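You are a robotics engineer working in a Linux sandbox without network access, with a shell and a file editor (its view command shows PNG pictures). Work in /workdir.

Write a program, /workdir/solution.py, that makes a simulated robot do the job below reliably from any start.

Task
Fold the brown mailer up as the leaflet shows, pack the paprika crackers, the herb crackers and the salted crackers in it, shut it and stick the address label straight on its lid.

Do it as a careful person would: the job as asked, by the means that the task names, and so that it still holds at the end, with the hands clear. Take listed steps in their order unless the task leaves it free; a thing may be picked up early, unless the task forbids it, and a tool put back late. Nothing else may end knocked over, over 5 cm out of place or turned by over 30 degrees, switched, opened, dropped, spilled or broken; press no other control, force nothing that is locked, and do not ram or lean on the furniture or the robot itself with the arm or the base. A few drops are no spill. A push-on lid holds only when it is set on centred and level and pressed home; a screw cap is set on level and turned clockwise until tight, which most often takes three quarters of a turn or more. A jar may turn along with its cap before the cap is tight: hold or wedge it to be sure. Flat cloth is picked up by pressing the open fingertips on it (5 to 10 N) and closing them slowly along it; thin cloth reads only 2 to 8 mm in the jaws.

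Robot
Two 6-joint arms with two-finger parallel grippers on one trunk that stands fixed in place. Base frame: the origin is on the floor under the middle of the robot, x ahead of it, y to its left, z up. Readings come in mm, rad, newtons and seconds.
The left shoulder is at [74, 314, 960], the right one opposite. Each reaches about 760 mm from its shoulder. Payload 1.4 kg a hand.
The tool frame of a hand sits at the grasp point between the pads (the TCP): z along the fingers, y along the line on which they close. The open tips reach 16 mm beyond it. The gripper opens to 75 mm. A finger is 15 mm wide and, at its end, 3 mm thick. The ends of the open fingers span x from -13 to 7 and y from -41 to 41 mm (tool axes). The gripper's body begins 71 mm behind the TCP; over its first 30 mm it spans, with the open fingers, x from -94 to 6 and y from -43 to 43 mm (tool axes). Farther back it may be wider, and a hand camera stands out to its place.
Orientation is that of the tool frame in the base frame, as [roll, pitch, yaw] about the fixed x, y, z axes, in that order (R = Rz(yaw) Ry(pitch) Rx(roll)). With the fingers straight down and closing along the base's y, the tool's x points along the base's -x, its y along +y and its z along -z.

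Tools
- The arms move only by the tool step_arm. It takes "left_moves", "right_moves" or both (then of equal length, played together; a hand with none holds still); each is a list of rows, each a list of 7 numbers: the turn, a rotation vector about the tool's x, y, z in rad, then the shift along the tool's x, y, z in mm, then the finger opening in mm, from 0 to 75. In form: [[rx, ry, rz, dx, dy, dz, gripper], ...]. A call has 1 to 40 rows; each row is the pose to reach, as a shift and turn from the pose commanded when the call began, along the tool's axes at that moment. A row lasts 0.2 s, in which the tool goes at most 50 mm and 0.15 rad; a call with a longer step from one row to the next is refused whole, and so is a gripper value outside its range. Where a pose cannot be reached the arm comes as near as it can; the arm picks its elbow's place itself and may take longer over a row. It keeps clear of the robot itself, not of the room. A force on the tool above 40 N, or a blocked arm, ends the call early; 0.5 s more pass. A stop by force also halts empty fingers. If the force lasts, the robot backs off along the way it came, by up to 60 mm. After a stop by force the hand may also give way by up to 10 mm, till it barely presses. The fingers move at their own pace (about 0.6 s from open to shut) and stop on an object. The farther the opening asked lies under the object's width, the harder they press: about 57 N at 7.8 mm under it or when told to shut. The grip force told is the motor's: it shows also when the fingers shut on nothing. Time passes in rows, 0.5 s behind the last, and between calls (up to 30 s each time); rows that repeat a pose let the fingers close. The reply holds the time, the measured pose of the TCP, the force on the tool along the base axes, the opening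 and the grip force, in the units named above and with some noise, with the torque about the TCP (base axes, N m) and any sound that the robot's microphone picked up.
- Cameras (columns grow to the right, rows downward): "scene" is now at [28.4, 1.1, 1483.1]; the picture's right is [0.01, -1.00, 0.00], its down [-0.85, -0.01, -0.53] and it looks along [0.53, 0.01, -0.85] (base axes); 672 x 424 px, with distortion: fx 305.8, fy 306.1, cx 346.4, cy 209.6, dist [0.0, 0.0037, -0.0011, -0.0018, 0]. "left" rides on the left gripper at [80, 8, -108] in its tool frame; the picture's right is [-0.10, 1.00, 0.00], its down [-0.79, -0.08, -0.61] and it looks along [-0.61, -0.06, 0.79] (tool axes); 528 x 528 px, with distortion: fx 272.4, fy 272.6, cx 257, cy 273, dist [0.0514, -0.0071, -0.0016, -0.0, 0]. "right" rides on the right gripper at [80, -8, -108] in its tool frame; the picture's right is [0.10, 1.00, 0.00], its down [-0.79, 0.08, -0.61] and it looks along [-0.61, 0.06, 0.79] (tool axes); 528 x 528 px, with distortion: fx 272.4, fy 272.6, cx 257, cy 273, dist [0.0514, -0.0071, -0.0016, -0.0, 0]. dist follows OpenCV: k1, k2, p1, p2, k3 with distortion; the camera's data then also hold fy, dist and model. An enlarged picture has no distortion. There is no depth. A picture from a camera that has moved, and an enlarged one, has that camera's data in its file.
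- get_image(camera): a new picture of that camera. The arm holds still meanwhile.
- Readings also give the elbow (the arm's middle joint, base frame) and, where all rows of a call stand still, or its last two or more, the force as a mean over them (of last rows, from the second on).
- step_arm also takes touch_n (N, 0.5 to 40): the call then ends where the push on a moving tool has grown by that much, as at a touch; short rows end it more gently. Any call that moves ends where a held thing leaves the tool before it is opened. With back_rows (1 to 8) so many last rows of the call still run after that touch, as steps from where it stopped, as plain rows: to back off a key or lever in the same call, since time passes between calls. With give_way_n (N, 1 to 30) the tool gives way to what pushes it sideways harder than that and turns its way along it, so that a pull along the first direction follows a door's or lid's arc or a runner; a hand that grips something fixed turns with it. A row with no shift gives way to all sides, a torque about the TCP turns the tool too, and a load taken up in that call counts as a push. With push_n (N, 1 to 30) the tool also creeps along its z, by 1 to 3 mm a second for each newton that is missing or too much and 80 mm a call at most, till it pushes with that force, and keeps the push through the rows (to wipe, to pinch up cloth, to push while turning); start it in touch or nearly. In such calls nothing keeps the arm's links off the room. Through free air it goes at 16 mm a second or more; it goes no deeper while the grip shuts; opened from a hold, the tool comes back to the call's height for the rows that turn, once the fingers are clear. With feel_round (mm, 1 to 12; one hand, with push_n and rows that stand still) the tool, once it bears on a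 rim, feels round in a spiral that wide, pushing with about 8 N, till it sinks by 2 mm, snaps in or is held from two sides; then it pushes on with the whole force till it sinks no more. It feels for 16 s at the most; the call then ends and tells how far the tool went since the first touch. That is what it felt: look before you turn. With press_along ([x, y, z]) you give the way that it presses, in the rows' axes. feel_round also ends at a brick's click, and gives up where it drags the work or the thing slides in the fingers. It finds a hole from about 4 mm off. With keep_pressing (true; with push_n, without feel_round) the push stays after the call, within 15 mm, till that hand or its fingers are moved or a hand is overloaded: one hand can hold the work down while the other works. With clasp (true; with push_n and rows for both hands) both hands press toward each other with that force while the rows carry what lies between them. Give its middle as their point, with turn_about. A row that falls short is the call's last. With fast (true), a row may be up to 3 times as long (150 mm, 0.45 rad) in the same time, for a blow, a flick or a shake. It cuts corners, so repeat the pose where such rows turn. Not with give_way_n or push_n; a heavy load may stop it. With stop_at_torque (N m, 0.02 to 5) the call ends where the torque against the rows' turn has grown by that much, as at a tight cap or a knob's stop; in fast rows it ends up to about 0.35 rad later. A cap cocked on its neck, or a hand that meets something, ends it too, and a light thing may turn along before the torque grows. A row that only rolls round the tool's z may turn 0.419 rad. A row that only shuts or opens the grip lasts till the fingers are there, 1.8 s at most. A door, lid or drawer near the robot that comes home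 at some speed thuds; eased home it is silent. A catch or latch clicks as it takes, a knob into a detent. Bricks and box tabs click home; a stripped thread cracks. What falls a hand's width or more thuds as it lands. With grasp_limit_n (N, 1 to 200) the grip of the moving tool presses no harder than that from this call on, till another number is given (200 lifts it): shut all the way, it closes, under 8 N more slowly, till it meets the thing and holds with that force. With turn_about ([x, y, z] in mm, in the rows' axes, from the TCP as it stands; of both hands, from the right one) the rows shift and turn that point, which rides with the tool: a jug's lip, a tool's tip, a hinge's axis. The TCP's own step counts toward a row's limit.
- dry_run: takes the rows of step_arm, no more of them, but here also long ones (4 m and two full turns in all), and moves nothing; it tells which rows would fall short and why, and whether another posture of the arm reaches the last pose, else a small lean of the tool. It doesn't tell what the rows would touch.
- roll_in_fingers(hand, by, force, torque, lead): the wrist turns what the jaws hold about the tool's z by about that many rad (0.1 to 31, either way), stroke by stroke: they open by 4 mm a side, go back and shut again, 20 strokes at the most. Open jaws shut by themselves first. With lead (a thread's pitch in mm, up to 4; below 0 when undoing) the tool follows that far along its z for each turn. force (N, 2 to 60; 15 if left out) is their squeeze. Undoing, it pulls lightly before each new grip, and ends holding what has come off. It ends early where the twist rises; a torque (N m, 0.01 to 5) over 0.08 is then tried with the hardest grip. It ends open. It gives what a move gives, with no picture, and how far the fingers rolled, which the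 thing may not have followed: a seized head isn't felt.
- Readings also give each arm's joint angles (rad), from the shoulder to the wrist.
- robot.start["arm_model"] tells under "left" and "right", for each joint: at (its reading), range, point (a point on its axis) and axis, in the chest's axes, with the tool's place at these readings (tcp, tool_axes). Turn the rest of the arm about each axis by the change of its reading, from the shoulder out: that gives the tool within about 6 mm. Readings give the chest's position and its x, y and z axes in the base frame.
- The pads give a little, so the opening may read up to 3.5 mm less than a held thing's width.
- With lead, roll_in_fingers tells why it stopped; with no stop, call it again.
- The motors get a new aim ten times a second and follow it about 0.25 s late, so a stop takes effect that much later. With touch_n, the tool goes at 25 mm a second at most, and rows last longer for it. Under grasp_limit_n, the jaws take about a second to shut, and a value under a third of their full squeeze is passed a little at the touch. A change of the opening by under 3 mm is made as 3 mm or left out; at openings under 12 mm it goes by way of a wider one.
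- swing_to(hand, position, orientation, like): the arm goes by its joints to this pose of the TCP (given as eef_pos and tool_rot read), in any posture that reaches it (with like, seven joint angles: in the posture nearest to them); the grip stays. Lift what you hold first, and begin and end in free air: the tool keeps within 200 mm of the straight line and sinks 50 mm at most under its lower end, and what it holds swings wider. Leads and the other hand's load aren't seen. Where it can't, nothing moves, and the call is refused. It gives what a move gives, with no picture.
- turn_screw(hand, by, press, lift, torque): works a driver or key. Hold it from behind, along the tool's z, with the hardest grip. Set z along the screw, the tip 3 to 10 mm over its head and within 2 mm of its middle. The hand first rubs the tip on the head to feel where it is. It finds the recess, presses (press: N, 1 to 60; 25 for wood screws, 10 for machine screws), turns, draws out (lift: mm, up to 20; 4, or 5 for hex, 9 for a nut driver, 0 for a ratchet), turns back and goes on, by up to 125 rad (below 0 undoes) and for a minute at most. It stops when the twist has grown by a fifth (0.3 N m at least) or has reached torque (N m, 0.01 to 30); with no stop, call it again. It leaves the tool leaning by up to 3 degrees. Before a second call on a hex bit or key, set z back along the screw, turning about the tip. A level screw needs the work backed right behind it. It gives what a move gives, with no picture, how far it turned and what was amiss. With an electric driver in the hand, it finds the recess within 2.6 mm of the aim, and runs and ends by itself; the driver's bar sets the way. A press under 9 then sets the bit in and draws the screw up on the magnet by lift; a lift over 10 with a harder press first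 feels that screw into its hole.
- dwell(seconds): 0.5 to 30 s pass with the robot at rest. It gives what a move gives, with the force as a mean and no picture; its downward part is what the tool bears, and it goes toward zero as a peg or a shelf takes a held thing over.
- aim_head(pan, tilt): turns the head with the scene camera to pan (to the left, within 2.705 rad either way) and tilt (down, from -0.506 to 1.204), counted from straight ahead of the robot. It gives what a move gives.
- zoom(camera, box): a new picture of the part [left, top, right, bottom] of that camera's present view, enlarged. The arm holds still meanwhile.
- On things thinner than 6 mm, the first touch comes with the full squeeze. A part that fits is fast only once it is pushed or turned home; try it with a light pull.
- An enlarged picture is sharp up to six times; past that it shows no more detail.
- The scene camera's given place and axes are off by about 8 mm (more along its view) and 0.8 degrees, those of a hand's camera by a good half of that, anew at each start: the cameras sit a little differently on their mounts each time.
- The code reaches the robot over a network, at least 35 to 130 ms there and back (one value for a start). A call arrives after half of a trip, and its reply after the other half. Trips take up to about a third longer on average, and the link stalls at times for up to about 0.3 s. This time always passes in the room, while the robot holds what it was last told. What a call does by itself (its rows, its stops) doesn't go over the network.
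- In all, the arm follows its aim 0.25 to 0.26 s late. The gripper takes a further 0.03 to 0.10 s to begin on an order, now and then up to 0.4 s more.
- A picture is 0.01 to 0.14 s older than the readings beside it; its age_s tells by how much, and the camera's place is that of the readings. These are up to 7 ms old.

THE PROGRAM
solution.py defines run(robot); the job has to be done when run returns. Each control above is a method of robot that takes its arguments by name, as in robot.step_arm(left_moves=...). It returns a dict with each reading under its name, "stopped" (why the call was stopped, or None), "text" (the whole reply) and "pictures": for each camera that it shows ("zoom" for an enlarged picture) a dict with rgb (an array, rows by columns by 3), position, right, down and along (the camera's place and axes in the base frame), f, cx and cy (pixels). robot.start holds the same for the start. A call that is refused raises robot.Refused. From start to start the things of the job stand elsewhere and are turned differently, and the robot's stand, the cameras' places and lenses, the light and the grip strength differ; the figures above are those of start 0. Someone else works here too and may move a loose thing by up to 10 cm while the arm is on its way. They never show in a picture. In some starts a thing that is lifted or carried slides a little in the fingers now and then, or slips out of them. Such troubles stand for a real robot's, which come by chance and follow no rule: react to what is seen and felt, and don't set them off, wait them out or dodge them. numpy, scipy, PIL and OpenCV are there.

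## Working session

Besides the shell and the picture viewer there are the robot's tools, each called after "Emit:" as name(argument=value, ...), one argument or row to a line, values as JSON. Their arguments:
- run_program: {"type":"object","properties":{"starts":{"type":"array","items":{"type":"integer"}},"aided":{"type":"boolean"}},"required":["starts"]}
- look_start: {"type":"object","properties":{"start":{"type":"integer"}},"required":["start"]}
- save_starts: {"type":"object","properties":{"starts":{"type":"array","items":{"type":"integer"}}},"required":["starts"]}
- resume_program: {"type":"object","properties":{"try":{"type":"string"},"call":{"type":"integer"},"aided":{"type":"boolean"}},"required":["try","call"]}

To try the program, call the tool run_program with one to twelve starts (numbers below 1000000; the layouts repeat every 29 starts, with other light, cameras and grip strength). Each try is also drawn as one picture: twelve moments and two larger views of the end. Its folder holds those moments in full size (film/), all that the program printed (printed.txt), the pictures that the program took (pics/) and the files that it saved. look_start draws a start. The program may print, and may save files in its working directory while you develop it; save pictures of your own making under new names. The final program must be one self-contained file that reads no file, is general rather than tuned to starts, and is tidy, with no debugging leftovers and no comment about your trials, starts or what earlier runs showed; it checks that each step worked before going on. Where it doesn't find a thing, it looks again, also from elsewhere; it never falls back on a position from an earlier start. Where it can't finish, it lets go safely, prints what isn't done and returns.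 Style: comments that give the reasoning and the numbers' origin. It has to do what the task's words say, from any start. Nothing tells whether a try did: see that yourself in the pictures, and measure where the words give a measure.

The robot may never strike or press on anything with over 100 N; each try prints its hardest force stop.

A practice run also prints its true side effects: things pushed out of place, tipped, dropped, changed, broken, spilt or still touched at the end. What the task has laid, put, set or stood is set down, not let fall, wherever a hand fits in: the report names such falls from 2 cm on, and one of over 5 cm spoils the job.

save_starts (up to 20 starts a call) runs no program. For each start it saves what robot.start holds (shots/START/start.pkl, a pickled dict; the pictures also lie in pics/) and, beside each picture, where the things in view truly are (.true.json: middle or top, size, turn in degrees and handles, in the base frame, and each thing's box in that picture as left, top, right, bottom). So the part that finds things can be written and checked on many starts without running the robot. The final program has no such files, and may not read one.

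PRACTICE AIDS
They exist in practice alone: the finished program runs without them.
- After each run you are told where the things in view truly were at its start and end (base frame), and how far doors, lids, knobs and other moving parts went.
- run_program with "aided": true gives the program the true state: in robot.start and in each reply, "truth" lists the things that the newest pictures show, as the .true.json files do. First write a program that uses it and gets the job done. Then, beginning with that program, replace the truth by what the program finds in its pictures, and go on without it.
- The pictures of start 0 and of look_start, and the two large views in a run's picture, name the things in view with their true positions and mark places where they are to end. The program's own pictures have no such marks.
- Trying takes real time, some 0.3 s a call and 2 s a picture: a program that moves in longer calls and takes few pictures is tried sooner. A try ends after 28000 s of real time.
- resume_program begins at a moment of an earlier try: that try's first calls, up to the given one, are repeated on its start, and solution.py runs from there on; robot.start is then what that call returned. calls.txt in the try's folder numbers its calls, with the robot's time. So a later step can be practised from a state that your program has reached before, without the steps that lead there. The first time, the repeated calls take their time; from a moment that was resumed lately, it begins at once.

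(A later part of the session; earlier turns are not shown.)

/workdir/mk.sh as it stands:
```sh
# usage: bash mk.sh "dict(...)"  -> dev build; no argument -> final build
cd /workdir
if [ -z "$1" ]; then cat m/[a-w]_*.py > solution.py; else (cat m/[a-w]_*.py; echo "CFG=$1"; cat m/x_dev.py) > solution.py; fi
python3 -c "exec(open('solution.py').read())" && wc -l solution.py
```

Emit:
run_program(
  starts=[63,59,60,64,68,71],
  aided=true,
)

```text
start 63: the program ran to its end; ended at 68 s after 38 calls; force stops 0; side effects: none; picture: runs/088_start63/film.png
truly, at the start (base frame, mm): brown mailer middle [450.0, -120.0, 741.0], turned -90.0 degrees; paprika crackers middle [415.0, 313.0, 753.0], turned -174.0 degrees; brown mailer inside top [454.0, -120.0, 743.0], turned -90.0 degrees; herb crackers middle [419.0, 238.0, 753.0], turned 179.0 degrees; salted crackers middle [422.0, 163.0, 753.0], turned -175.0 degrees; address label middle [442.0, -450.0, 815.0], turned -90.0 degrees; brown mailer front wall middle [365.0, -120.0, 741.0], turned to 0.0 degrees (shut 90.0, open 0.0); brown mailer left front ear middle [366.0, 0.0, 741.0], turned to -0.0 degrees (shut 90.0, open 0.0); brown mailer right front ear middle [366.0, -240.0, 741.0], turned to -0.0 degrees (shut 90.0, open 0.0); order tray middle [419.0, 238.0, 746.0], turned -177.0 degrees; brown mailer left outer wall middle [450.0, 8.0, 741.0], turned to -0.0 degrees (shut 90.0, open 0.0); brown mailer left inner wall middle [450.0, 72.0, 741.0], turned to 0.0 degrees (shut 90.0, open 0.0); brown mailer right outer wall middle [450.0, -247.0, 741.0], turned to -0.0 degrees (shut 90.0, open 0.0); brown mailer left wall top middle [450.0, 40.0, 741.0], turned to 0.0 degrees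 (shut 90.0, open 0.0); brown mailer right wall top middle [450.0, -280.0, 741.0], turned to 0.0 degrees (shut 90.0, open 0.0); brown mailer back wall middle [536.0, -120.0, 741.0], turned to -0.0 degrees (shut 90.0, open 0.0)
truly, at the end (base frame, mm): brown mailer middle [379.0, -139.0, 742.0], turned -82.0 degrees; paprika crackers middle [415.0, 313.0, 753.0], turned -174.0 degrees; brown mailer inside top [383.0, -139.0, 743.0], turned -82.0 degrees; herb crackers middle [419.0, 238.0, 753.0], turned 179.0 degrees; salted crackers middle [422.0, 163.0, 753.0], turned -175.0 degrees; address label middle [442.0, -450.0, 815.0], turned -90.0 degrees; brown mailer right inner wall middle [405.0, -329.0, 742.0], turned to 0.3 degrees (shut 90.0, open 0.0); brown mailer left lid wing middle [468.0, -18.0, 845.0], turned to 14.3 degrees (shut 90.0, open 0.0); brown mailer right wall top middle [401.0, -298.0, 742.0], turned to -0.2 degrees (shut 90.0, open 0.0); brown mailer right outer wall middle [396.0, -266.0, 742.0], turned to -0.1 degrees (shut 90.0, open 0.0); brown mailer right back ear middle [464.0, -248.0, 766.0], turned to -0.1 degrees (shut 90.0, open 0.0); brown mailer right front ear middle [312.0, -269.0, 743.0], turned to 1.3 degrees (shut 90.0, open 0.0); brown mailer left back ear middle [432.0, -11.0, 766.0], turned to -0.8 degrees (shut 90.0, open 0.0); label feeder middle [485.0, -450.0, 777.0], turned -90.0 degrees; brown mailer right lid wing middle [504.0, -231.0, 842.0], turned to -3.7 degrees (shut 90.0, open 0.0); brown mailer lid middle [487.0, -124.0, 841.0], turned to 1.1 degrees (shut 90.0, open 0.0)
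truly, parts that move: brown mailer front wall turns from 90 (shut) to 0 (open) degrees: 0 at the start, -3.2 to 1.3 on the way, 1.3 at the end; brown mailer left front ear turns from 90 (shut) to 0 (open) degrees: -0 at the start, -0 to 0.3 on the way, 0.3 at the end; brown mailer right front ear turns from 90 (shut) to 0 (open) degrees: -0 at the start, -0 to 3.7 on the way, 1.3 at the end; brown mailer left outer wall turns from 90 (shut) to 0 (open) degrees: -0 at the start, -0 to 0.4 on the way, 0.4 at the end; brown mailer left inner wall turns from 90 (shut) to 0 (open) degrees: 0 at the start, 0 to 0.1 on the way, 0.1 at the end; brown mailer right outer wall turns from 90 (shut) to 0 (open) degrees: -0 at the start, -1.7 to 3.4 on the way, -0.1 at the end; brown mailer left wall top turns from 90 (shut) to 0 (open) degrees: 0 at the start, -0.1 to 0 on the way, -0.1 at the end; brown mailer right wall top turns from 90 (shut) to 0 (open) degrees: 0 at the start, -0.2 to 1.6 on the way, -0.2 at the end
quit at raise the front wall t 68 wall 154

start 59: the program ran to its end; ended at 72 s after 38 calls; force stops 0; side effects: none; picture: runs/088_start59/film.png
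truly, at the start (base frame, mm): brown mailer middle [408.0, -48.0, 741.0], turned -93.0 degrees; paprika crackers middle [403.0, 326.0, 753.0], turned -85.0 degrees; brown mailer inside top [412.0, -48.0, 743.0], turned -93.0 degrees; herb crackers middle [478.0, 329.0, 753.0], turned -92.0 degrees; salted crackers middle [553.0, 332.0, 753.0], turned -86.0 degrees; address label middle [424.0, -403.0, 815.0], turned -94.0 degrees; brown mailer right front ear middle [319.0, -164.0, 741.0], turned to -0.0 degrees (shut 90.0, open 0.0); brown mailer front wall middle [323.0, -44.0, 741.0], turned to 0.0 degrees (shut 90.0, open 0.0); brown mailer right outer wall middle [403.0, -175.0, 741.0], turned to -0.0 degrees (shut 90.0, open 0.0); order tray middle [478.0, 329.0, 746.0], turned -88.0 degrees; brown mailer right wall top middle [401.0, -207.0, 741.0], turned to 0.0 degrees (shut 90.0, open 0.0); brown mailer left inner wall middle [417.0, 144.0, 741.0], turned to 0.0 degrees (shut 90.0, open 0.0); brown mailer right inner wall middle [400.0, -239.0, 741.0], turned to 0.0 degrees (shut 90.0, open 0.0); brown mailer left wall top middle [415.0, 112.0, 741.0], turned to 0.0 degrees (shut 90.0, open 0.0); brown mailer right back ear middle [487.0, -171.0, 741.0], turned to 0.0 degrees (shut 90.0, open 0.0); brown mailer left front ear middle [329.0, 76.0, 741.0], turned to -0.0 degrees (shut 90.0, open 0.0)
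truly, at the end (base frame, mm): brown mailer middle [418.0, -63.0, 742.0], turned -57.0 degrees; paprika crackers middle [403.0, 326.0, 753.0], turned -85.0 degrees; brown mailer inside top [421.0, -61.0, 743.0], turned -57.0 degrees; herb crackers middle [478.0, 329.0, 753.0], turned -92.0 degrees; salted crackers middle [553.0, 332.0, 753.0], turned -86.0 degrees; address label middle [424.0, -403.0, 815.0], turned -94.0 degrees; brown mailer right inner wall middle [521.0, -224.0, 741.0], turned to 0.2 degrees (shut 90.0, open 0.0); brown mailer left lid wing middle [450.0, 85.0, 844.0], turned to 13.9 degrees (shut 90.0, open 0.0); brown mailer right wall top middle [504.0, -198.0, 742.0], turned to -0.2 degrees (shut 90.0, open 0.0); brown mailer right outer wall middle [487.0, -170.0, 742.0], turned to 0.0 degrees (shut 90.0, open 0.0); brown mailer right back ear middle [542.0, -126.0, 766.0], turned to 0.0 degrees (shut 90.0, open 0.0); brown mailer right front ear middle [412.0, -209.0, 743.0], turned to 1.4 degrees (shut 90.0, open 0.0); brown mailer left back ear middle [412.0, 76.0, 766.0], turned to -0.3 degrees (shut 90.0, open 0.0); brown mailer right lid wing middle [571.0, -93.0, 841.0], turned to -2.5 degrees (shut 90.0, open 0.0); brown mailer tuck flap middle [544.0, 18.0, 911.0], turned to -0.0 degrees (shut 90.0, open 0.0); brown mailer lid middle [511.0, -3.0, 840.0], turned to 1.1 degrees (shut 90.0, open 0.0)
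truly, parts that move: brown mailer right front ear turns from 90 (shut) to 0 (open) degrees: -0 at the start, -0 to 3.2 on the way, 1.4 at the end; brown mailer front wall turns from 90 (shut) to 0 (open) degrees: 0 at the start, -4.9 to 1.4 on the way, 1.3 at the end; brown mailer right outer wall turns from 90 (shut) to 0 (open) degrees: -0 at the start, -0.7 to 3.2 on the way, 0 at the end; brown mailer right wall top turns from 90 (shut) to 0 (open) degrees: 0 at the start, -0.2 to 1.5 on the way, -0.2 at the end; brown mailer left inner wall turns from 90 (shut) to 0 (open) degrees: 0 at the start, 0 to 0 on the way, 0 at the end; brown mailer right inner wall turns from 90 (shut) to 0 (open) degrees: 0 at the start, 0 to 1.3 on the way, 0.2 at the end; brown mailer left wall top turns from 90 (shut) to 0 (open) degrees: 0 at the start, 0 to 0 on the way, -0 at the end; brown mailer right back ear turns from 90 (shut) to 0 (open) degrees: 0 at the start, 0 to 0 on the way, 0 at the end
quit at raise the front wall t 72 wall 163

start 60: the program ran to its end; ended at 74 s after 38 calls; force stops 0; side effects: none; picture: runs/088_start60/film.png
truly, at the start (base frame, mm): brown mailer middle [477.0, 116.0, 741.0], turned -82.0 degrees; paprika crackers middle [440.0, 446.0, 753.0], turned -80.0 degrees; brown mailer inside top [481.0, 116.0, 743.0], turned -82.0 degrees; herb crackers middle [515.0, 456.0, 753.0], turned -87.0 degrees; salted crackers middle [589.0, 466.0, 753.0], turned -81.0 degrees; address label middle [420.0, -218.0, 815.0], turned -96.0 degrees; brown mailer right front ear middle [411.0, -15.0, 741.0], turned to -0.0 degrees (shut 90.0, open 0.0); brown mailer front wall middle [393.0, 103.0, 741.0], turned to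 0.0 degrees (shut 90.0, open 0.0); brown mailer left front ear middle [376.0, 222.0, 741.0], turned to -0.0 degrees (shut 90.0, open 0.0); brown mailer right outer wall middle [496.0, -10.0, 741.0], turned to -0.0 degrees (shut 90.0, open 0.0); brown mailer left inner wall middle [449.0, 305.0, 741.0], turned to 0.0 degrees (shut 90.0, open 0.0); brown mailer right wall top middle [500.0, -42.0, 741.0], turned to 0.0 degrees (shut 90.0, open 0.0); brown mailer left wall top middle [454.0, 274.0, 741.0], turned to 0.0 degrees (shut 90.0, open 0.0); brown mailer left outer wall middle [458.0, 242.0, 741.0], turned to -0.0 degrees (shut 90.0, open 0.0); brown mailer right inner wall middle [505.0, -74.0, 741.0], turned to 0.0 degrees (shut 90.0, open 0.0); label feeder middle [462.0, -223.0, 777.0], turned -96.0 degrees
truly, at the end (base frame, mm): brown mailer middle [393.0, 130.0, 742.0], turned -106.0 degrees; paprika crackers middle [440.0, 446.0, 753.0], turned -80.0 degrees; brown mailer inside top [396.0, 129.0, 743.0], turned -106.0 degrees; herb crackers middle [515.0, 456.0, 753.0], turned -87.0 degrees; salted crackers middle [589.0, 466.0, 753.0], turned -81.0 degrees; address label middle [420.0, -218.0, 815.0], turned -96.0 degrees; brown mailer left inner wall middle [447.0, 314.0, 742.0], turned to 0.2 degrees (shut 90.0, open 0.0); brown mailer right lid wing middle [468.0, -5.0, 842.0], turned to 15.1 degrees (shut 90.0, open 0.0); brown mailer left wall top middle [438.0, 283.0, 742.0], turned to -0.2 degrees (shut 90.0, open 0.0); brown mailer left outer wall middle [429.0, 252.0, 742.0], turned to 0.0 degrees (shut 90.0, open 0.0); brown mailer left back ear middle [495.0, 225.0, 765.0], turned to 0.1 degrees (shut 90.0, open 0.0); brown mailer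 left front ear middle [346.0, 269.0, 743.0], turned to 1.4 degrees (shut 90.0, open 0.0); brown mailer right back ear middle [427.0, -5.0, 765.0], turned to -0.2 degrees (shut 90.0, open 0.0); brown mailer left lid wing middle [535.0, 201.0, 838.0], turned to -2.7 degrees (shut 90.0, open 0.0); order tray middle [515.0, 456.0, 746.0], turned -83.0 degrees; brown mailer tuck flap middle [542.0, 86.0, 907.0], turned to -0.0 degrees (shut 90.0, open 0.0)
truly, parts that move: brown mailer right front ear turns from 90 (shut) to 0 (open) degrees: -0 at the start, -0 to -0 on the way, 0 at the end; brown mailer front wall turns from 90 (shut) to 0 (open) degrees: 0 at the start, -4.1 to 1.3 on the way, 1.3 at the end; brown mailer left front ear turns from 90 (shut) to 0 (open) degrees: -0 at the start, -0 to 4.2 on the way, 1.4 at the end; brown mailer right outer wall turns from 90 (shut) to 0 (open) degrees: -0 at the start, -0 to 0.5 on the way, 0.5 at the end; brown mailer left inner wall turns from 90 (shut) to 0 (open) degrees: 0 at the start, 0 to 1.3 on the way, 0.2 at the end; brown mailer right wall top turns from 90 (shut) to 0 (open) degrees: 0 at the start, -0.1 to 0 on the way, -0.1 at the end; brown mailer left wall top turns from 90 (shut) to 0 (open) degrees: 0 at the start, -0.2 to 1.9 on the way, -0.2 at the end; brown mailer left outer wall turns from 90 (shut) to 0 (open) degrees: -0 at the start, -2.1 to 3.5 on the way, 0 at the end
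quit at raise the front wall t 74 wall 166

start 64: the program ran to its end; ended at 69 s after 38 calls; force stops 0; side effects: none; picture: runs/088_start64/film.png
truly, at the start (base frame, mm): brown mailer middle [477.0, 100.0, 741.0], turned -75.0 degrees; paprika crackers middle [440.0, 420.0, 753.0], turned -87.0 degrees; brown mailer inside top [480.0, 102.0, 743.0], turned -75.0 degrees; herb crackers middle [515.0, 420.0, 753.0], turned -94.0 degrees; salted crackers middle [590.0, 420.0, 753.0], turned -88.0 degrees; address label middle [455.0, -264.0, 815.0], turned -96.0 degrees; brown mailer right front ear middle [427.0, -37.0, 741.0], turned to -0.0 degrees (shut 90.0, open 0.0); brown mailer front wall middle [394.0, 78.0, 741.0], turned to 0.0 degrees (shut 90.0, open 0.0); brown mailer right outer wall middle [510.0, -23.0, 741.0], turned to -0.0 degrees (shut 90.0, open 0.0); brown mailer left front ear middle [364.0, 194.0, 741.0], turned to -0.0 degrees (shut 90.0, open 0.0); brown mailer right wall top middle [519.0, -54.0, 741.0], turned to 0.0 degrees (shut 90.0, open 0.0); brown mailer right inner wall middle [527.0, -84.0, 741.0], turned to 0.0 degrees (shut 90.0, open 0.0); label feeder middle [497.0, -269.0, 777.0], turned -96.0 degrees; brown mailer left outer wall middle [443.0, 224.0, 741.0], turned to -0.0 degrees (shut 90.0, open 0.0); order tray middle [515.0, 420.0, 746.0], turned -90.0 degrees; brown mailer right back ear middle [589.0, 7.0, 741.0], turned to 0.0 degrees (shut 90.0, open 0.0)
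truly, at the end (base frame, mm): brown mailer middle [424.0, 84.0, 742.0], turned -108.0 degrees; paprika crackers middle [440.0, 420.0, 753.0], turned -87.0 degrees; brown mailer inside top [427.0, 83.0, 743.0], turned -108.0 degrees; herb crackers middle [515.0, 420.0, 753.0], turned -94.0 degrees; salted crackers middle [590.0, 420.0, 753.0], turned -88.0 degrees; address label middle [455.0, -264.0, 815.0], turned -96.0 degrees; brown mailer right lid wing middle [490.0, -51.0, 845.0], turned to 13.7 degrees (shut 90.0, open 0.0); brown mailer left inner wall middle [483.0, 266.0, 741.0], turned to 0.2 degrees (shut 90.0, open 0.0); brown mailer left wall top middle [473.0, 236.0, 742.0], turned to -0.2 degrees (shut 90.0, open 0.0); brown mailer left outer wall middle [463.0, 205.0, 742.0], turned to -0.0 degrees (shut 90.0, open 0.0); brown mailer left back ear middle [527.0, 176.0, 766.0], turned to -0.5 degrees (shut 90.0, open 0.0); brown mailer left front ear middle [381.0, 224.0, 743.0], turned to 1.3 degrees (shut 90.0, open 0.0); brown mailer right back ear middle [453.0, -51.0, 766.0], turned to -0.9 degrees (shut 90.0, open 0.0); order tray middle [515.0, 420.0, 746.0], turned -90.0 degrees; brown mailer left lid wing middle [562.0, 153.0, 842.0], turned to -1.6 degrees (shut 90.0, open 0.0); brown mailer lid middle [527.0, 50.0, 841.0], turned to 1.1 degrees (shut 90.0, open 0.0)
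truly, parts that move: brown mailer right front ear turns from 90 (shut) to 0 (open) degrees: -0 at the start, -0 to -0 on the way, 0 at the end; brown mailer front wall turns from 90 (shut) to 0 (open) degrees: 0 at the start, -5.6 to 1.4 on the way, 1.3 at the end; brown mailer right outer wall turns from 90 (shut) to 0 (open) degrees: -0 at the start, -0 to 0.7 on the way, 0.7 at the end; brown mailer left front ear turns from 90 (shut) to 0 (open) degrees: -0 at the start, -0 to 2.9 on the way, 1.3 at the end; brown mailer right wall top turns from 90 (shut) to 0 (open) degrees: 0 at the start, -0.1 to 0 on the way, -0.1 at the end; brown mailer right inner wall turns from 90 (shut) to 0 (open) degrees: 0 at the start, 0 to 0.1 on the way, 0 at the end; brown mailer left outer wall turns from 90 (shut) to 0 (open) degrees: -0 at the start, -2.7 to 2.4 on the way, -0 at the end; brown mailer right back ear turns from 90 (shut) to 0 (open) degrees: 0 at the start, -0.9 to 0 on the way, -0.9 at the end
quit at raise the front wall t 69 wall 155

start 68: the program ran to its end; ended at 69 s after 38 calls; force stops 0; side effects: none; picture: runs/088_start68/film.png
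truly, at the start (base frame, mm): brown mailer middle [350.0, -6.0, 741.0], turned -86.0 degrees; paprika crackers middle [340.0, 320.0, 753.0], turned -87.0 degrees; brown mailer inside top [354.0, -6.0, 743.0], turned -86.0 degrees; herb crackers middle [415.0, 320.0, 753.0], turned -94.0 degrees; salted crackers middle [490.0, 320.0, 753.0], turned -88.0 degrees; address label middle [378.0, -371.0, 815.0], turned -82.0 degrees; label feeder middle [421.0, -365.0, 777.0], turned -82.0 degrees; brown mailer right inner wall middle [365.0, -197.0, 741.0], turned to 0.0 degrees (shut 90.0, open 0.0); brown mailer right wall top middle [363.0, -166.0, 741.0], turned to 0.0 degrees (shut 90.0, open 0.0); brown mailer right front ear middle [275.0, -132.0, 741.0], turned to -0.0 degrees (shut 90.0, open 0.0); brown mailer right outer wall middle [360.0, -133.0, 741.0], turned to -0.0 degrees (shut 90.0, open 0.0); order tray middle [415.0, 320.0, 746.0], turned -90.0 degrees; brown mailer right back ear middle [443.0, -119.0, 741.0], turned to 0.0 degrees (shut 90.0, open 0.0); brown mailer left inner wall middle [335.0, 185.0, 741.0], turned to 0.0 degrees (shut 90.0, open 0.0); brown mailer right lid wing middle [528.0, -101.0, 741.0], turned to 0.0 degrees (shut 90.0, open 0.0); brown mailer left wall top middle [338.0, 153.0, 741.0], turned to 0.0 degrees (shut 90.0, open 0.0)
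truly, at the end (base frame, mm): brown mailer middle [385.0, -62.0, 741.0], turned -52.0 degrees; paprika crackers middle [340.0, 320.0, 753.0], turned -87.0 degrees; brown mailer inside top [388.0, -59.0, 743.0], turned -52.0 degrees; herb crackers middle [415.0, 320.0, 753.0], turned -94.0 degrees; salted crackers middle [490.0, 320.0, 753.0], turned -88.0 degrees; address label middle [378.0, -371.0, 815.0], turned -82.0 degrees; brown mailer right inner wall middle [504.0, -212.0, 742.0], turned to 0.1 degrees (shut 90.0, open 0.0); brown mailer left lid wing middle [401.0, 88.0, 844.0], turned to 13.4 degrees (shut 90.0, open 0.0); brown mailer right wall top middle [484.0, -187.0, 742.0], turned to -0.1 degrees (shut 90.0, open 0.0); brown mailer right outer wall middle [464.0, -162.0, 742.0], turned to 0.0 degrees (shut 90.0, open 0.0); brown mailer right back ear middle [514.0, -112.0, 766.0], turned to -1.1 degrees (shut 90.0, open 0.0); brown mailer right front ear middle [393.0, -208.0, 743.0], turned to 1.3 degrees (shut 90.0, open 0.0); brown mailer left back ear middle [365.0, 76.0, 766.0], turned to -0.3 degrees (shut 90.0, open 0.0); label feeder middle [421.0, -365.0, 777.0], turned -82.0 degrees; brown mailer right lid wing middle [538.0, -78.0, 842.0], turned to -0.7 degrees (shut 90.0, open 0.0); brown mailer tuck flap middle [500.0, 29.0, 912.0], turned to -0.0 degrees (shut 90.0, open 0.0)
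truly, parts that move: brown mailer right inner wall turns from 90 (shut) to 0 (open) degrees: 0 at the start, 0 to 1 on the way, 0.1 at the end; brown mailer right wall top turns from 90 (shut) to 0 (open) degrees: 0 at the start, -0.1 to 1.3 on the way, -0.1 at the end; brown mailer right front ear turns from 90 (shut) to 0 (open) degrees: -0 at the start, -0 to 3.3 on the way, 1.3 at the end; brown mailer right outer wall turns from 90 (shut) to 0 (open) degrees: -0 at the start, -1.2 to 2.9 on the way, 0 at the end; brown mailer right back ear turns from 90 (shut) to 0 (open) degrees: 0 at the start, -1.1 to 0 on the way, -1.1 at the end; brown mailer left inner wall turns from 90 (shut) to 0 (open) degrees: 0 at the start, 0 to 0.1 on the way, 0 at the end; brown mailer right lid wing turns from 90 (shut) to 0 (open) degrees: 0 at the start, -0.7 to 0 on the way, -0.7 at the end; brown mailer left wall top turns from 90 (shut) to 0 (open) degrees: 0 at the start, -0.1 to 0 on the way, -0.1 at the end
quit at raise the front wall t 69 wall 156

start 71: the program ran to its end; ended at 70 s after 38 calls; force stops 0; side effects: none; picture: runs/088_start71/film.png
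truly, at the start (base frame, mm): brown mailer middle [455.0, -81.0, 741.0], turned -96.0 degrees; paprika crackers middle [448.0, 245.0, 753.0], turned -90.0 degrees; brown mailer inside top [459.0, -82.0, 743.0], turned -96.0 degrees; herb crackers middle [523.0, 241.0, 753.0], turned -97.0 degrees; salted crackers middle [598.0, 237.0, 753.0], turned -91.0 degrees; address label middle [481.0, -458.0, 815.0], turned -88.0 degrees; label feeder middle [524.0, -457.0, 777.0], turned -88.0 degrees; brown mailer right inner wall middle [437.0, -272.0, 741.0], turned to 0.0 degrees (shut 90.0, open 0.0); brown mailer right wall top middle [440.0, -240.0, 741.0], turned to 0.0 degrees (shut 90.0, open 0.0); brown mailer right front ear middle [360.0, -192.0, 741.0], turned to -0.0 degrees (shut 90.0, open 0.0); brown mailer right outer wall middle [443.0, -208.0, 741.0], turned to -0.0 degrees (shut 90.0, open 0.0); order tray middle [523.0, 241.0, 746.0], turned -93.0 degrees
truly, at the end (base frame, mm): brown mailer middle [420.0, -81.0, 741.0], turned -62.0 degrees; paprika crackers middle [448.0, 245.0, 753.0], turned -90.0 degrees; brown mailer inside top [423.0, -79.0, 743.0], turned -62.0 degrees; herb crackers middle [523.0, 241.0, 753.0], turned -97.0 degrees; brown mailer right inner wall middle [509.0, -250.0, 742.0], turned to 0.2 degrees (shut 90.0, open 0.0); brown mailer left lid wing middle [464.0, 64.0, 844.0], turned to 13.6 degrees (shut 90.0, open 0.0); brown mailer right wall top middle [494.0, -222.0, 742.0], turned to -0.2 degrees (shut 90.0, open 0.0); brown mailer right outer wall middle [479.0, -194.0, 742.0], turned to 0.0 degrees (shut 90.0, open 0.0); brown mailer right back ear middle [538.0, -154.0, 766.0], turned to -0.4 degrees (shut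 90.0, open 0.0); brown mailer right front ear middle [401.0, -226.0, 743.0], turned to 1.4 degrees (shut 90.0, open 0.0); brown mailer left back ear middle [426.0, 58.0, 766.0], turned to -0.3 degrees (shut 90.0, open 0.0); brown mailer right lid wing middle [568.0, -125.0, 842.0], turned to 0.1 degrees (shut 90.0, open 0.0); brown mailer lid middle [517.0, -30.0, 841.0], turned to 1.1 degrees (shut 90.0, open 0.0); brown mailer tuck flap middle [550.0, -12.0, 912.0], turned to -0.0 degrees (shut 90.0, open 0.0); brown mailer left wall top middle [346.0, 61.0, 742.0], turned to -0.0 degrees (shut 90.0, open 0.0); brown mailer left inner wall middle [331.0, 89.0, 743.0], turned to 0.0 degrees (shut 90.0, open 0.0)
truly, parts that move: brown mailer right inner wall turns from 90 (shut) to 0 (open) degrees: 0 at the start, 0 to 1.1 on the way, 0.2 at the end; brown mailer right wall top turns from 90 (shut) to 0 (open) degrees: 0 at the start, -0.2 to 1.4 on the way, -0.2 at the end; brown mailer right front ear turns from 90 (shut) to 0 (open) degrees: -0 at the start, -0 to 3.2 on the way, 1.4 at the end; brown mailer right outer wall turns from 90 (shut) to 0 (open) degrees: -0 at the start, -1.4 to 3.1 on the way, 0 at the end; brown mailer left inner wall turns from 90 (shut) to 0 (open) degrees: 0 at the start, 0 to 0 on the way, 0 at the end; brown mailer right back ear turns from 90 (shut) to 0 (open) degrees: 0 at the start, -0.4 to 0 on the way, -0.4 at the end; brown mailer left back ear turns from 90 (shut) to 0 (open) degrees: 0 at the start, -0.3 to 0 on the way, -0.3 at the end; brown mailer left wall top turns from 90 (shut) to 0 (open) degrees: 0 at the start, 0 to 0 on the way, -0 at the end
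quit at raise the front wall t 70 wall 158
```

```bash
cd /workdir && for s in 63 68; do grep -E "crease_back|overfold_back|LOOK|cost" runs/088_start$s/log.txt | cut -c1-200; echo; done; for s in 59 60 64 71; do grep -E "crease_back" runs/088_start$s/log.txt | tail -3| cut -c1-170; done
```

```text
  cost 267 [ 400.  -132.4   10. ] 1.3s
  cost 316 [ 430.  -122.4  -20. ] 1.2s
5 LOOK _run_code/raise_back 0.7s sh0.98  moved [ 1.5 -0.2 -0.1] err [ 1.5 -0.2 -0.1] F 0>-1(0) lfe 0>0(0) rfe 0>0(0) lo 0>0(0) li 0>0(0) ro 0>0(0) lt 0>0(0) rt 0>0(0) B 0>-1(0) ri 0>0(0) rbe 0>0(0) rw
15 LOOK _run_code/raise_back 0.9s sh0.94  moved [ 3.4 12.5 -1.4] err [ 1.8 -0.4 -0.5] 
  cost 268 [ 400. -125.   10.] 1.0s
24 39s raise_back/crease_back x1 L(159,98,81) e(-3,0,-2) F(3,-1,-1) w2.1 B=0 F=0 lw=21 L=3 off(-17,-1,-2) tilt 10  
25 41s crease_back/move x6 R(0,-25,83) e(0,-1,-1) F(1,0,0) w0.0   
26 42s raise_back/crease_back x3 R(0,-25,41) e(-2,1,-1) F(0,0,0) w0.0   
27 44s raise_back/crease_back x7 R(0,-25,3) e(-6,-1,0) F(-4,-1,21) w0.0 L(149,98,69) e(-1,0,-7) F(3,-1,-2) w2.1 B=19 lw=30 L=10 off(-13,-2,-3) tilt 0  
28 LOOK raise_back/crease_back 0.8s sh0.94  moved [-10.7  -5.6  -2.6] err [ 1.6 -1.   0.3] 
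29 50s raise_back/crease_back x20 L(141,109,87) e(-2,1,-1) F(-2,0,-1) w2.1 B=38 L=2 off(-1,1,0) tilt 0  
30 51s raise_back/crease_back x4 L(145,70,89) e(3,2,-3) F(0,2,1) w24.2 lw=15  
31 52s raise_back/crease_back x4 R(0,-25,23) e(-2,0,-3) F(2,0,-1) w0.0 ro=0  
32 55s overfold_back/move x6 R(-12,-197,28) e(0,1,-1) F(-3,0,0) w63.7   
33 56s raise_back/overfold_back x1 R(-12,-197,11) e(0,0,-1) F(-1,0,0) w63.7   
34 58s raise_back/overfold_back x9 R(-12,-197,3) e(0,-1,2) F(-3,1,19) w63.2   
35 62s raise_back/overfold_back x19 L(-54,70,77) e(6,3,1) F(2,0,1) w24.3 L=7 off(-9,-1,2) tilt 0  
36 66s raise_back/overfold_back x15 L(102,105,118) e(1,1,0) F(-2,0,-1) w36.1 L=1  
37 68s raise_back/overfold_back x6 R(-12,-197,53) e(0,0,0) F(1,0,0) w63.7 L(93,155,139) e(-1,1,-2) F(1,0,0) w36.1 rw=-3  
38 LOOK _run_code/raise_back 0.4s sh0.95  moved [-7.4 -2.6  1.7] err [ 1.2 -0.5  0. ] B 61>61(39)

  cost 174 [400.  -42.8  35. ] 1.4s
  cost 190 [400.   17.2 -35. ] 1.1s
5 LOOK _run_code/raise_back 2.1s sh0.97  moved [ 1.1  0.  -0.1] err [ 1.1  0.  -0.1] ri 0>0(0) rt 0>0(0) rfe 0>0(0) ro 0>0(0) rbe 0>-1(0) li 0>0(0) rw 0>0(0) lt 0>0(0) lbe 0>-1(0) lo 0>0(0)
15 LOOK _run_code/raise_back 0.8s sh0.96  moved [ 0.1 -0.5 -0.2] err [ 2.   1.4 -0. ] 
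  cost 174 [400.  -43.2  35. ] 1.3s
24 40s raise_back/crease_back x1 L(159,98,81) e(-1,0,0) F(0,0,1) w2.0 B=0 lw=20 L=3 F=0 off(-10,0,2) tilt 11  
25 42s crease_back/move x7 R(0,-25,83) e(-1,0,0) F(0,0,0) w0.0 rfe=3  
26 43s raise_back/crease_back x3 R(0,-25,41) e(-1,0,-1) F(-1,0,1) w0.0   
27 45s raise_back/crease_back x7 R(0,-25,3) e(-5,0,0) F(-3,0,19) w0.0 L(149,98,69) e(0,0,-4) F(1,-2,-4) w2.0 lw=28 B=24 L=8 off(-8,-1,1) tilt 0  
28 LOOK raise_back/crease_back 1.0s sh0.92  moved [-4.9 -6.1  0.4] err [ 1.4 -0.2 -0.4] 
29 51s raise_back/crease_back x20 L(142,100,87) e(0,1,-2) F(-1,2,-1) w2.0 B=39 L=3 off(0,2,0) tilt 0  
30 52s raise_back/crease_back x4 L(145,70,89) e(0,2,-4) F(-2,2,0) w24.1 lw=14  
31 54s raise_back/crease_back x4 R(0,-25,23) e(-4,3,-3) F(2,-1,-2) w0.0   
32 56s overfold_back/move x6 R(-12,-197,28) e(-2,-3,0) F(-3,2,0) w63.9   
33 56s raise_back/overfold_back x1 R(-12,-197,11) e(-2,-4,-1) F(1,-1,0) w63.9 ro=0  
34 59s raise_back/overfold_back x9 R(-12,-197,3) e(-1,-4,1) F(-2,0,18) w63.6   
35 64s raise_back/overfold_back x19 L(-54,70,77) e(2,0,2) F(2,2,2) w24.1 L=7 off(-14,-1,3) tilt 0  
36 67s raise_back/overfold_back x15 L(102,105,118) e(2,0,3) F(-2,0,-2) w36.0 L=1  
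37 69s raise_back/overfold_back x6 R(-12,-197,53) e(-1,-3,0) F(0,0,-1) w63.9 L(93,155,139) e(-1,0,0) F(1,0,-1) w36.0   
38 LOOK _run_code/raise_back 0.6s sh0.96  moved [-9.8 -8.6  3.3] err [ 0.4  0.4 -0.1] B 61>61(39)

29 53s raise_back/crease_back x20 L(129,104,84) e(1,2,-4) F(-3,1,-1) w2.2 B=42 L=0 off(-1,3,1) tilt 0  
30 54s raise_back/crease_back x4 L(145,70,89) e(1,3,-2) F(0,1,0) w24.0 lw=14  
31 56s raise_back/crease_back x4 R(0,-25,23) e(-4,3,-1) F(1,0,-1) w0.0   
29 55s raise_back/crease_back x20 R(138,-110,86) e(-1,-3,-2) F(-2,-2,0) w2.0 B=37 L=2 off(-2,-1,1) tilt 0  
30 56s raise_back/crease_back x4 R(145,-70,89) e(2,-2,-3) F(-1,-2,1) w24.1 rw=15  
31 58s raise_back/crease_back x4 L(0,25,23) e(-6,0,-2) F(0,1,-1) w0.0   
29 51s raise_back/crease_back x20 R(133,-96,85) e(0,-3,-4) F(-3,-1,0) w2.0 B=42 L=0 off(-2,-1,0) tilt 0  
30 52s raise_back/crease_back x4 R(145,-70,89) e(0,-3,-2) F(0,-1,0) w24.1 rw=14  
31 54s raise_back/crease_back x4 L(0,25,23) e(-4,1,0) F(2,0,0) w0.0   
29 51s raise_back/crease_back x20 L(136,100,86) e(-2,2,-3) F(-2,2,2) w2.1 B=41 L=1 off(-1,0,1) tilt 0  
30 53s raise_back/crease_back x4 L(145,70,89) e(1,3,-4) F(-1,0,0) w24.2 lw=15 B=39  
31 54s raise_back/crease_back x4 R(0,-25,23) e(-1,2,-1) F(2,-1,-1) w0.0   
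```

```bash
cd /workdir && cp -r m m_089 && bash mk.sh "dict(troubles=5,tries=4,wall=3300)"
```

```text
2788 solution.py
```

Emit:
run_program(
  starts=[15,16,17,18,19,20,21,22,23,24,25,26],
  aided=true,
)

```text
start 15: the program ran to its end; ended at 720 s after 380 calls; force stops 1, the hardest at 45 N; side effects: address is still touched; picture: runs/089_start15/film.png
truly, at the start (base frame, mm): brown mailer middle [400.0, -20.0, 741.0], turned -90.0 degrees; paprika crackers middle [327.0, 419.0, 753.0], turned -178.0 degrees; brown mailer inside top [404.0, -20.0, 743.0], turned -90.0 degrees; herb crackers middle [326.0, 344.0, 753.0], turned 175.0 degrees; salted crackers middle [325.0, 269.0, 753.0], turned -179.0 degrees; address label middle [392.0, -350.0, 815.0], turned -90.0 degrees; brown mailer front wall middle [315.0, -20.0, 741.0], turned to 0.0 degrees (shut 90.0, open 0.0); brown mailer left inner wall middle [400.0, 172.0, 741.0], turned to 0.0 degrees (shut 90.0, open 0.0); brown mailer right front ear middle [316.0, -140.0, 741.0], turned to -0.0 degrees (shut 90.0, open 0.0); brown mailer left wall top middle [400.0, 140.0, 741.0], turned to 0.0 degrees (shut 90.0, open 0.0); brown mailer left front ear middle [316.0, 100.0, 741.0], turned to -0.0 degrees (shut 90.0, open 0.0); order tray middle [326.0, 344.0, 746.0], turned 179.0 degrees; brown mailer left outer wall middle [400.0, 108.0, 741.0], turned to -0.0 degrees (shut 90.0, open 0.0); brown mailer right outer wall middle [400.0, -147.0, 741.0], turned to -0.0 degrees (shut 90.0, open 0.0); brown mailer right wall top middle [400.0, -180.0, 741.0], turned to 0.0 degrees (shut 90.0, open 0.0); brown mailer left back ear middle [484.0, 100.0, 741.0], turned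 to 0.0 degrees (shut 90.0, open 0.0)
truly, at the end (base frame, mm): brown mailer middle [421.0, -30.0, 741.0], turned -85.0 degrees; salted crackers middle [421.0, 19.0, 752.0], turned -175.0 degrees; address label middle [420.0, -389.0, 1058.0], turned 172.0 degrees; label feeder middle [436.0, -350.0, 777.0], turned -90.0 degrees; order tray middle [326.0, 344.0, 746.0], turned 179.0 degrees; brown mailer right wall top middle [429.0, -124.0, 799.0], turned to 92.5 degrees (shut 90.0, open 0.0); brown mailer right outer wall middle [429.0, -128.0, 771.0], turned to 89.5 degrees (shut 90.0, open 0.0); brown mailer right front ear middle [397.0, -127.0, 770.0], turned to 89.5 degrees (shut 90.0, open 0.0); brown mailer right lid wing middle [429.0, -116.0, 776.0], turned to 91.1 degrees (shut 90.0, open 0.0); brown mailer right inner wall middle [429.0, -121.0, 771.0], turned to 86.8 degrees (shut 90.0, open 0.0); brown mailer left wall top middle [413.0, 65.0, 799.0], turned to 92.6 degrees (shut 90.0, open 0.0)
truly, parts that move: brown mailer front wall turns from 90 (shut) to 0 (open) degrees: 0 at the start, -4 to 129.1 on the way, 89.2 at the end; brown mailer left inner wall turns from 90 (shut) to 0 (open) degrees: 0 at the start, 0 to 110.9 on the way, 86.7 at the end; brown mailer right front ear turns from 90 (shut) to 0 (open) degrees: -0 at the start, -0 to 146.1 on the way, 89.5 at the end; brown mailer left wall top turns from 90 (shut) to 0 (open) degrees: 0 at the start, 0 to 98.8 on the way, 92.6 at the end; brown mailer left front ear turns from 90 (shut) to 0 (open) degrees: -0 at the start, -0 to 145.9 on the way, 89.5 at the end; brown mailer left outer wall turns from 90 (shut) to 0 (open) degrees: -0 at the start, -0 to 90.4 on the way,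 89.5 at the end; brown mailer right outer wall turns from 90 (shut) to 0 (open) degrees: -0 at the start, -2.6 to 90.5 on the way, 89.5 at the end; brown mailer right wall top turns from 90 (shut) to 0 (open) degrees: 0 at the start, -0.2 to 98.7 on the way, 92.5 at the end
stick the label on: the arm was stopped: stopped in row 6 (right hand): the force on the tool passed its limit at 45 N (the readings are from after the stop); the commanded pose is now the measured one
stick the label on: the label is not to be seen
stick the label on: the label is not to be seen
stick the label on: the label is not to be seen
left: ['stick the label on'] t 720 wall 2079

start 16: the program ran to its end; ended at 741 s after 375 calls; force stops 1, the hardest at 44 N; side effects: address is still touched; picture: runs/089_start16/film.png
truly, at the start (base frame, mm): brown mailer middle [349.0, -9.0, 741.0], turned -84.0 degrees; paprika crackers middle [500.0, 306.0, 753.0], turned 77.0 degrees; brown mailer inside top [353.0, -9.0, 743.0], turned -84.0 degrees; herb crackers middle [428.0, 326.0, 753.0], turned 70.0 degrees; salted crackers middle [356.0, 347.0, 753.0], turned 76.0 degrees; address label middle [380.0, -355.0, 815.0], turned -87.0 degrees; brown mailer front wall middle [265.0, -18.0, 741.0], turned to 0.0 degrees (shut 90.0, open 0.0); brown mailer left inner wall middle [330.0, 181.0, 741.0], turned to 0.0 degrees (shut 90.0, open 0.0); brown mailer right front ear middle [278.0, -137.0, 741.0], turned to -0.0 degrees (shut 90.0, open 0.0); brown mailer left wall top middle [333.0, 150.0, 741.0], turned to 0.0 degrees (shut 90.0, open 0.0); brown mailer right outer wall middle [362.0, -136.0, 741.0], turned to -0.0 degrees (shut 90.0, open 0.0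); brown mailer left outer wall middle [336.0, 117.0, 741.0], turned to -0.0 degrees (shut 90.0, open 0.0); order tray middle [428.0, 326.0, 746.0], turned 74.0 degrees; brown mailer right wall top middle [366.0, -168.0, 741.0], turned to 0.0 degrees (shut 90.0, open 0.0); brown mailer left front ear middle [253.0, 101.0, 741.0], turned to -0.0 degrees (shut 90.0, open 0.0); brown mailer left back ear middle [421.0, 118.0, 741.0], turned to 0.0 degrees (shut 90.0, open 0.0)
truly, at the end (base frame, mm): brown mailer middle [440.0, -15.0, 741.0], turned -85.0 degrees; salted crackers middle [434.0, 36.0, 752.0], turned 6.0 degrees; address label middle [434.0, -397.0, 1058.0], turned 172.0 degrees; label feeder middle [423.0, -353.0, 777.0], turned -87.0 degrees; order tray middle [428.0, 326.0, 746.0], turned 74.0 degrees; brown mailer right wall top middle [449.0, -110.0, 799.0], turned to 93.1 degrees (shut 90.0, open 0.0); brown mailer left wall top middle [431.0, 80.0, 799.0], turned to 92.3 degrees (shut 90.0, open 0.0); brown mailer right front ear middle [417.0, -113.0, 770.0], turned to 89.5 degrees (shut 90.0, open 0.0); brown mailer right outer wall middle [449.0, -113.0, 771.0], turned to 89.5 degrees (shut 90.0, open 0.0); brown mailer right lid wing middle [449.0, -102.0, 776.0], turned to 89.0 degrees (shut 90.0, open 0.0); brown mailer right inner wall middle [448.0, -106.0, 771.0], turned to 86.1 degrees (shut 90.0, open 0.0); brown mailer left outer wall middle [430.0, 83.0, 771.0], turned to 89.5 degrees (shut 90.0, open 0.0); brown mailer left front ear middle [399.0, 76.0, 770.0], turned to 89.5 degrees (shut 90.0, open 0.0); brown mailer left inner wall middle [431.0, 76.0, 771.0], turned to 87.0 degrees (shut 90.0, open 0.0); brown mailer left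 lid wing middle [433.0, 67.0, 776.0], turned to 103.2 degrees (shut 90.0, open 0.0)
truly, parts that move: brown mailer front wall turns from 90 (shut) to 0 (open) degrees: 0 at the start, -3 to 128.5 on the way, 89.2 at the end; brown mailer left inner wall turns from 90 (shut) to 0 (open) degrees: 0 at the start, 0 to 110.3 on the way, 87 at the end; brown mailer right front ear turns from 90 (shut) to 0 (open) degrees: -0 at the start, -0 to 144 on the way, 89.5 at the end; brown mailer left wall top turns from 90 (shut) to 0 (open) degrees: 0 at the start, -0.1 to 95 on the way, 92.3 at the end; brown mailer right outer wall turns from 90 (shut) to 0 (open) degrees: -0 at the start, -2 to 90.4 on the way, 89.5 at the end; brown mailer left outer wall turns from 90 (shut) to 0 (open) degrees: -0 at the start, -0 to 90.5 on the way, 89.5 at the end; brown mailer right wall top turns from 90 (shut) to 0 (open) degrees: 0 at the start, -0.2 to 98.7 on the way, 93.1 at the end; brown mailer left front ear turns from 90 (shut) to 0 (open) degrees: -0 at the start, -0 to 147.8 on the way, 89.5 at the end
stick the label on: the arm was stopped: stopped in row 6 (right hand): the force on the tool passed its limit at 44 N (the readings are from after the stop); the commanded pose is now the measured one
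stick the label on: the label is not to be seen
stick the label on: the label is not to be seen
stick the label on: the label is not to be seen
left: ['stick the label on'] t 741 wall 2094

start 17: the program ran to its end; ended at 756 s after 384 calls; force stops 1, the hardest at 40 N; side effects: none; picture: runs/089_start17/film.png
truly, at the start (base frame, mm): brown mailer middle [400.0, 44.0, 741.0], turned -77.0 degrees; paprika crackers middle [390.0, 370.0, 753.0], turned -87.0 degrees; brown mailer inside top [404.0, 45.0, 743.0], turned -77.0 degrees; herb crackers middle [465.0, 370.0, 753.0], turned -94.0 degrees; salted crackers middle [540.0, 370.0, 753.0], turned -88.0 degrees; address label middle [408.0, -315.0, 815.0], turned -92.0 degrees; label feeder middle [451.0, -317.0, 777.0], turned -92.0 degrees; brown mailer right inner wall middle [442.0, -143.0, 741.0], turned to 0.0 degrees (shut 90.0, open 0.0); brown mailer right front ear middle [344.0, -91.0, 741.0], turned to -0.0 degrees (shut 90.0, open 0.0); order tray middle [465.0, 370.0, 746.0], turned -90.0 degrees; brown mailer right wall top middle [435.0, -112.0, 741.0], turned to 0.0 degrees (shut 90.0, open 0.0); spice jar middle [276.0, -519.0, 1340.0], turned -167.0 degrees; spice jar middle [370.0, -523.0, 1340.0], turned 168.0 degrees; brown mailer right outer wall middle [428.0, -80.0, 741.0], turned to -0.0 degrees (shut 90.0, open 0.0); brown mailer left inner wall middle [357.0, 231.0, 741.0], turned to 0.0 degrees (shut 90.0, open 0.0)
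truly, at the end (base frame, mm): brown mailer middle [428.0, -14.0, 741.0], turned -83.0 degrees; salted crackers middle [427.0, 35.0, 752.0], turned -173.0 degrees; address label middle [433.0, -35.0, 799.0], turned -83.0 degrees; label feeder middle [451.0, -317.0, 777.0], turned -92.0 degrees; order tray middle [465.0, 370.0, 746.0], turned -90.0 degrees; brown mailer right wall top middle [440.0, -109.0, 799.0], turned to 92.4 degrees (shut 90.0, open 0.0); brown mailer left wall top middle [417.0, 80.0, 799.0], turned to 90.7 degrees (shut 90.0, open 0.0); brown mailer right front ear middle [408.0, -112.0, 769.0], turned to 89.5 degrees (shut 90.0, open 0.0); brown mailer right outer wall middle [440.0, -112.0, 771.0], turned to 89.5 degrees (shut 90.0, open 0.0); brown mailer right lid wing middle [439.0, -100.0, 776.0], turned to 90.0 degrees (shut 90.0, open 0.0); brown mailer right inner wall middle [439.0, -105.0, 771.0], turned to 86.9 degrees (shut 90.0, open 0.0); brown mailer left outer wall middle [417.0, 84.0, 771.0], turned to 89.5 degrees (shut 90.0, open 0.0); brown mailer left inner wall middle [417.0, 77.0, 771.0], turned to 88.6 degrees (shut 90.0, open 0.0); brown mailer left front ear middle [385.0, 76.0, 769.0], turned to 89.5 degrees (shut 90.0, open 0.0); brown mailer left lid wing middle [419.0, 68.0, 776.0], turned to 103.1 degrees (shut 90.0, open 0.0)
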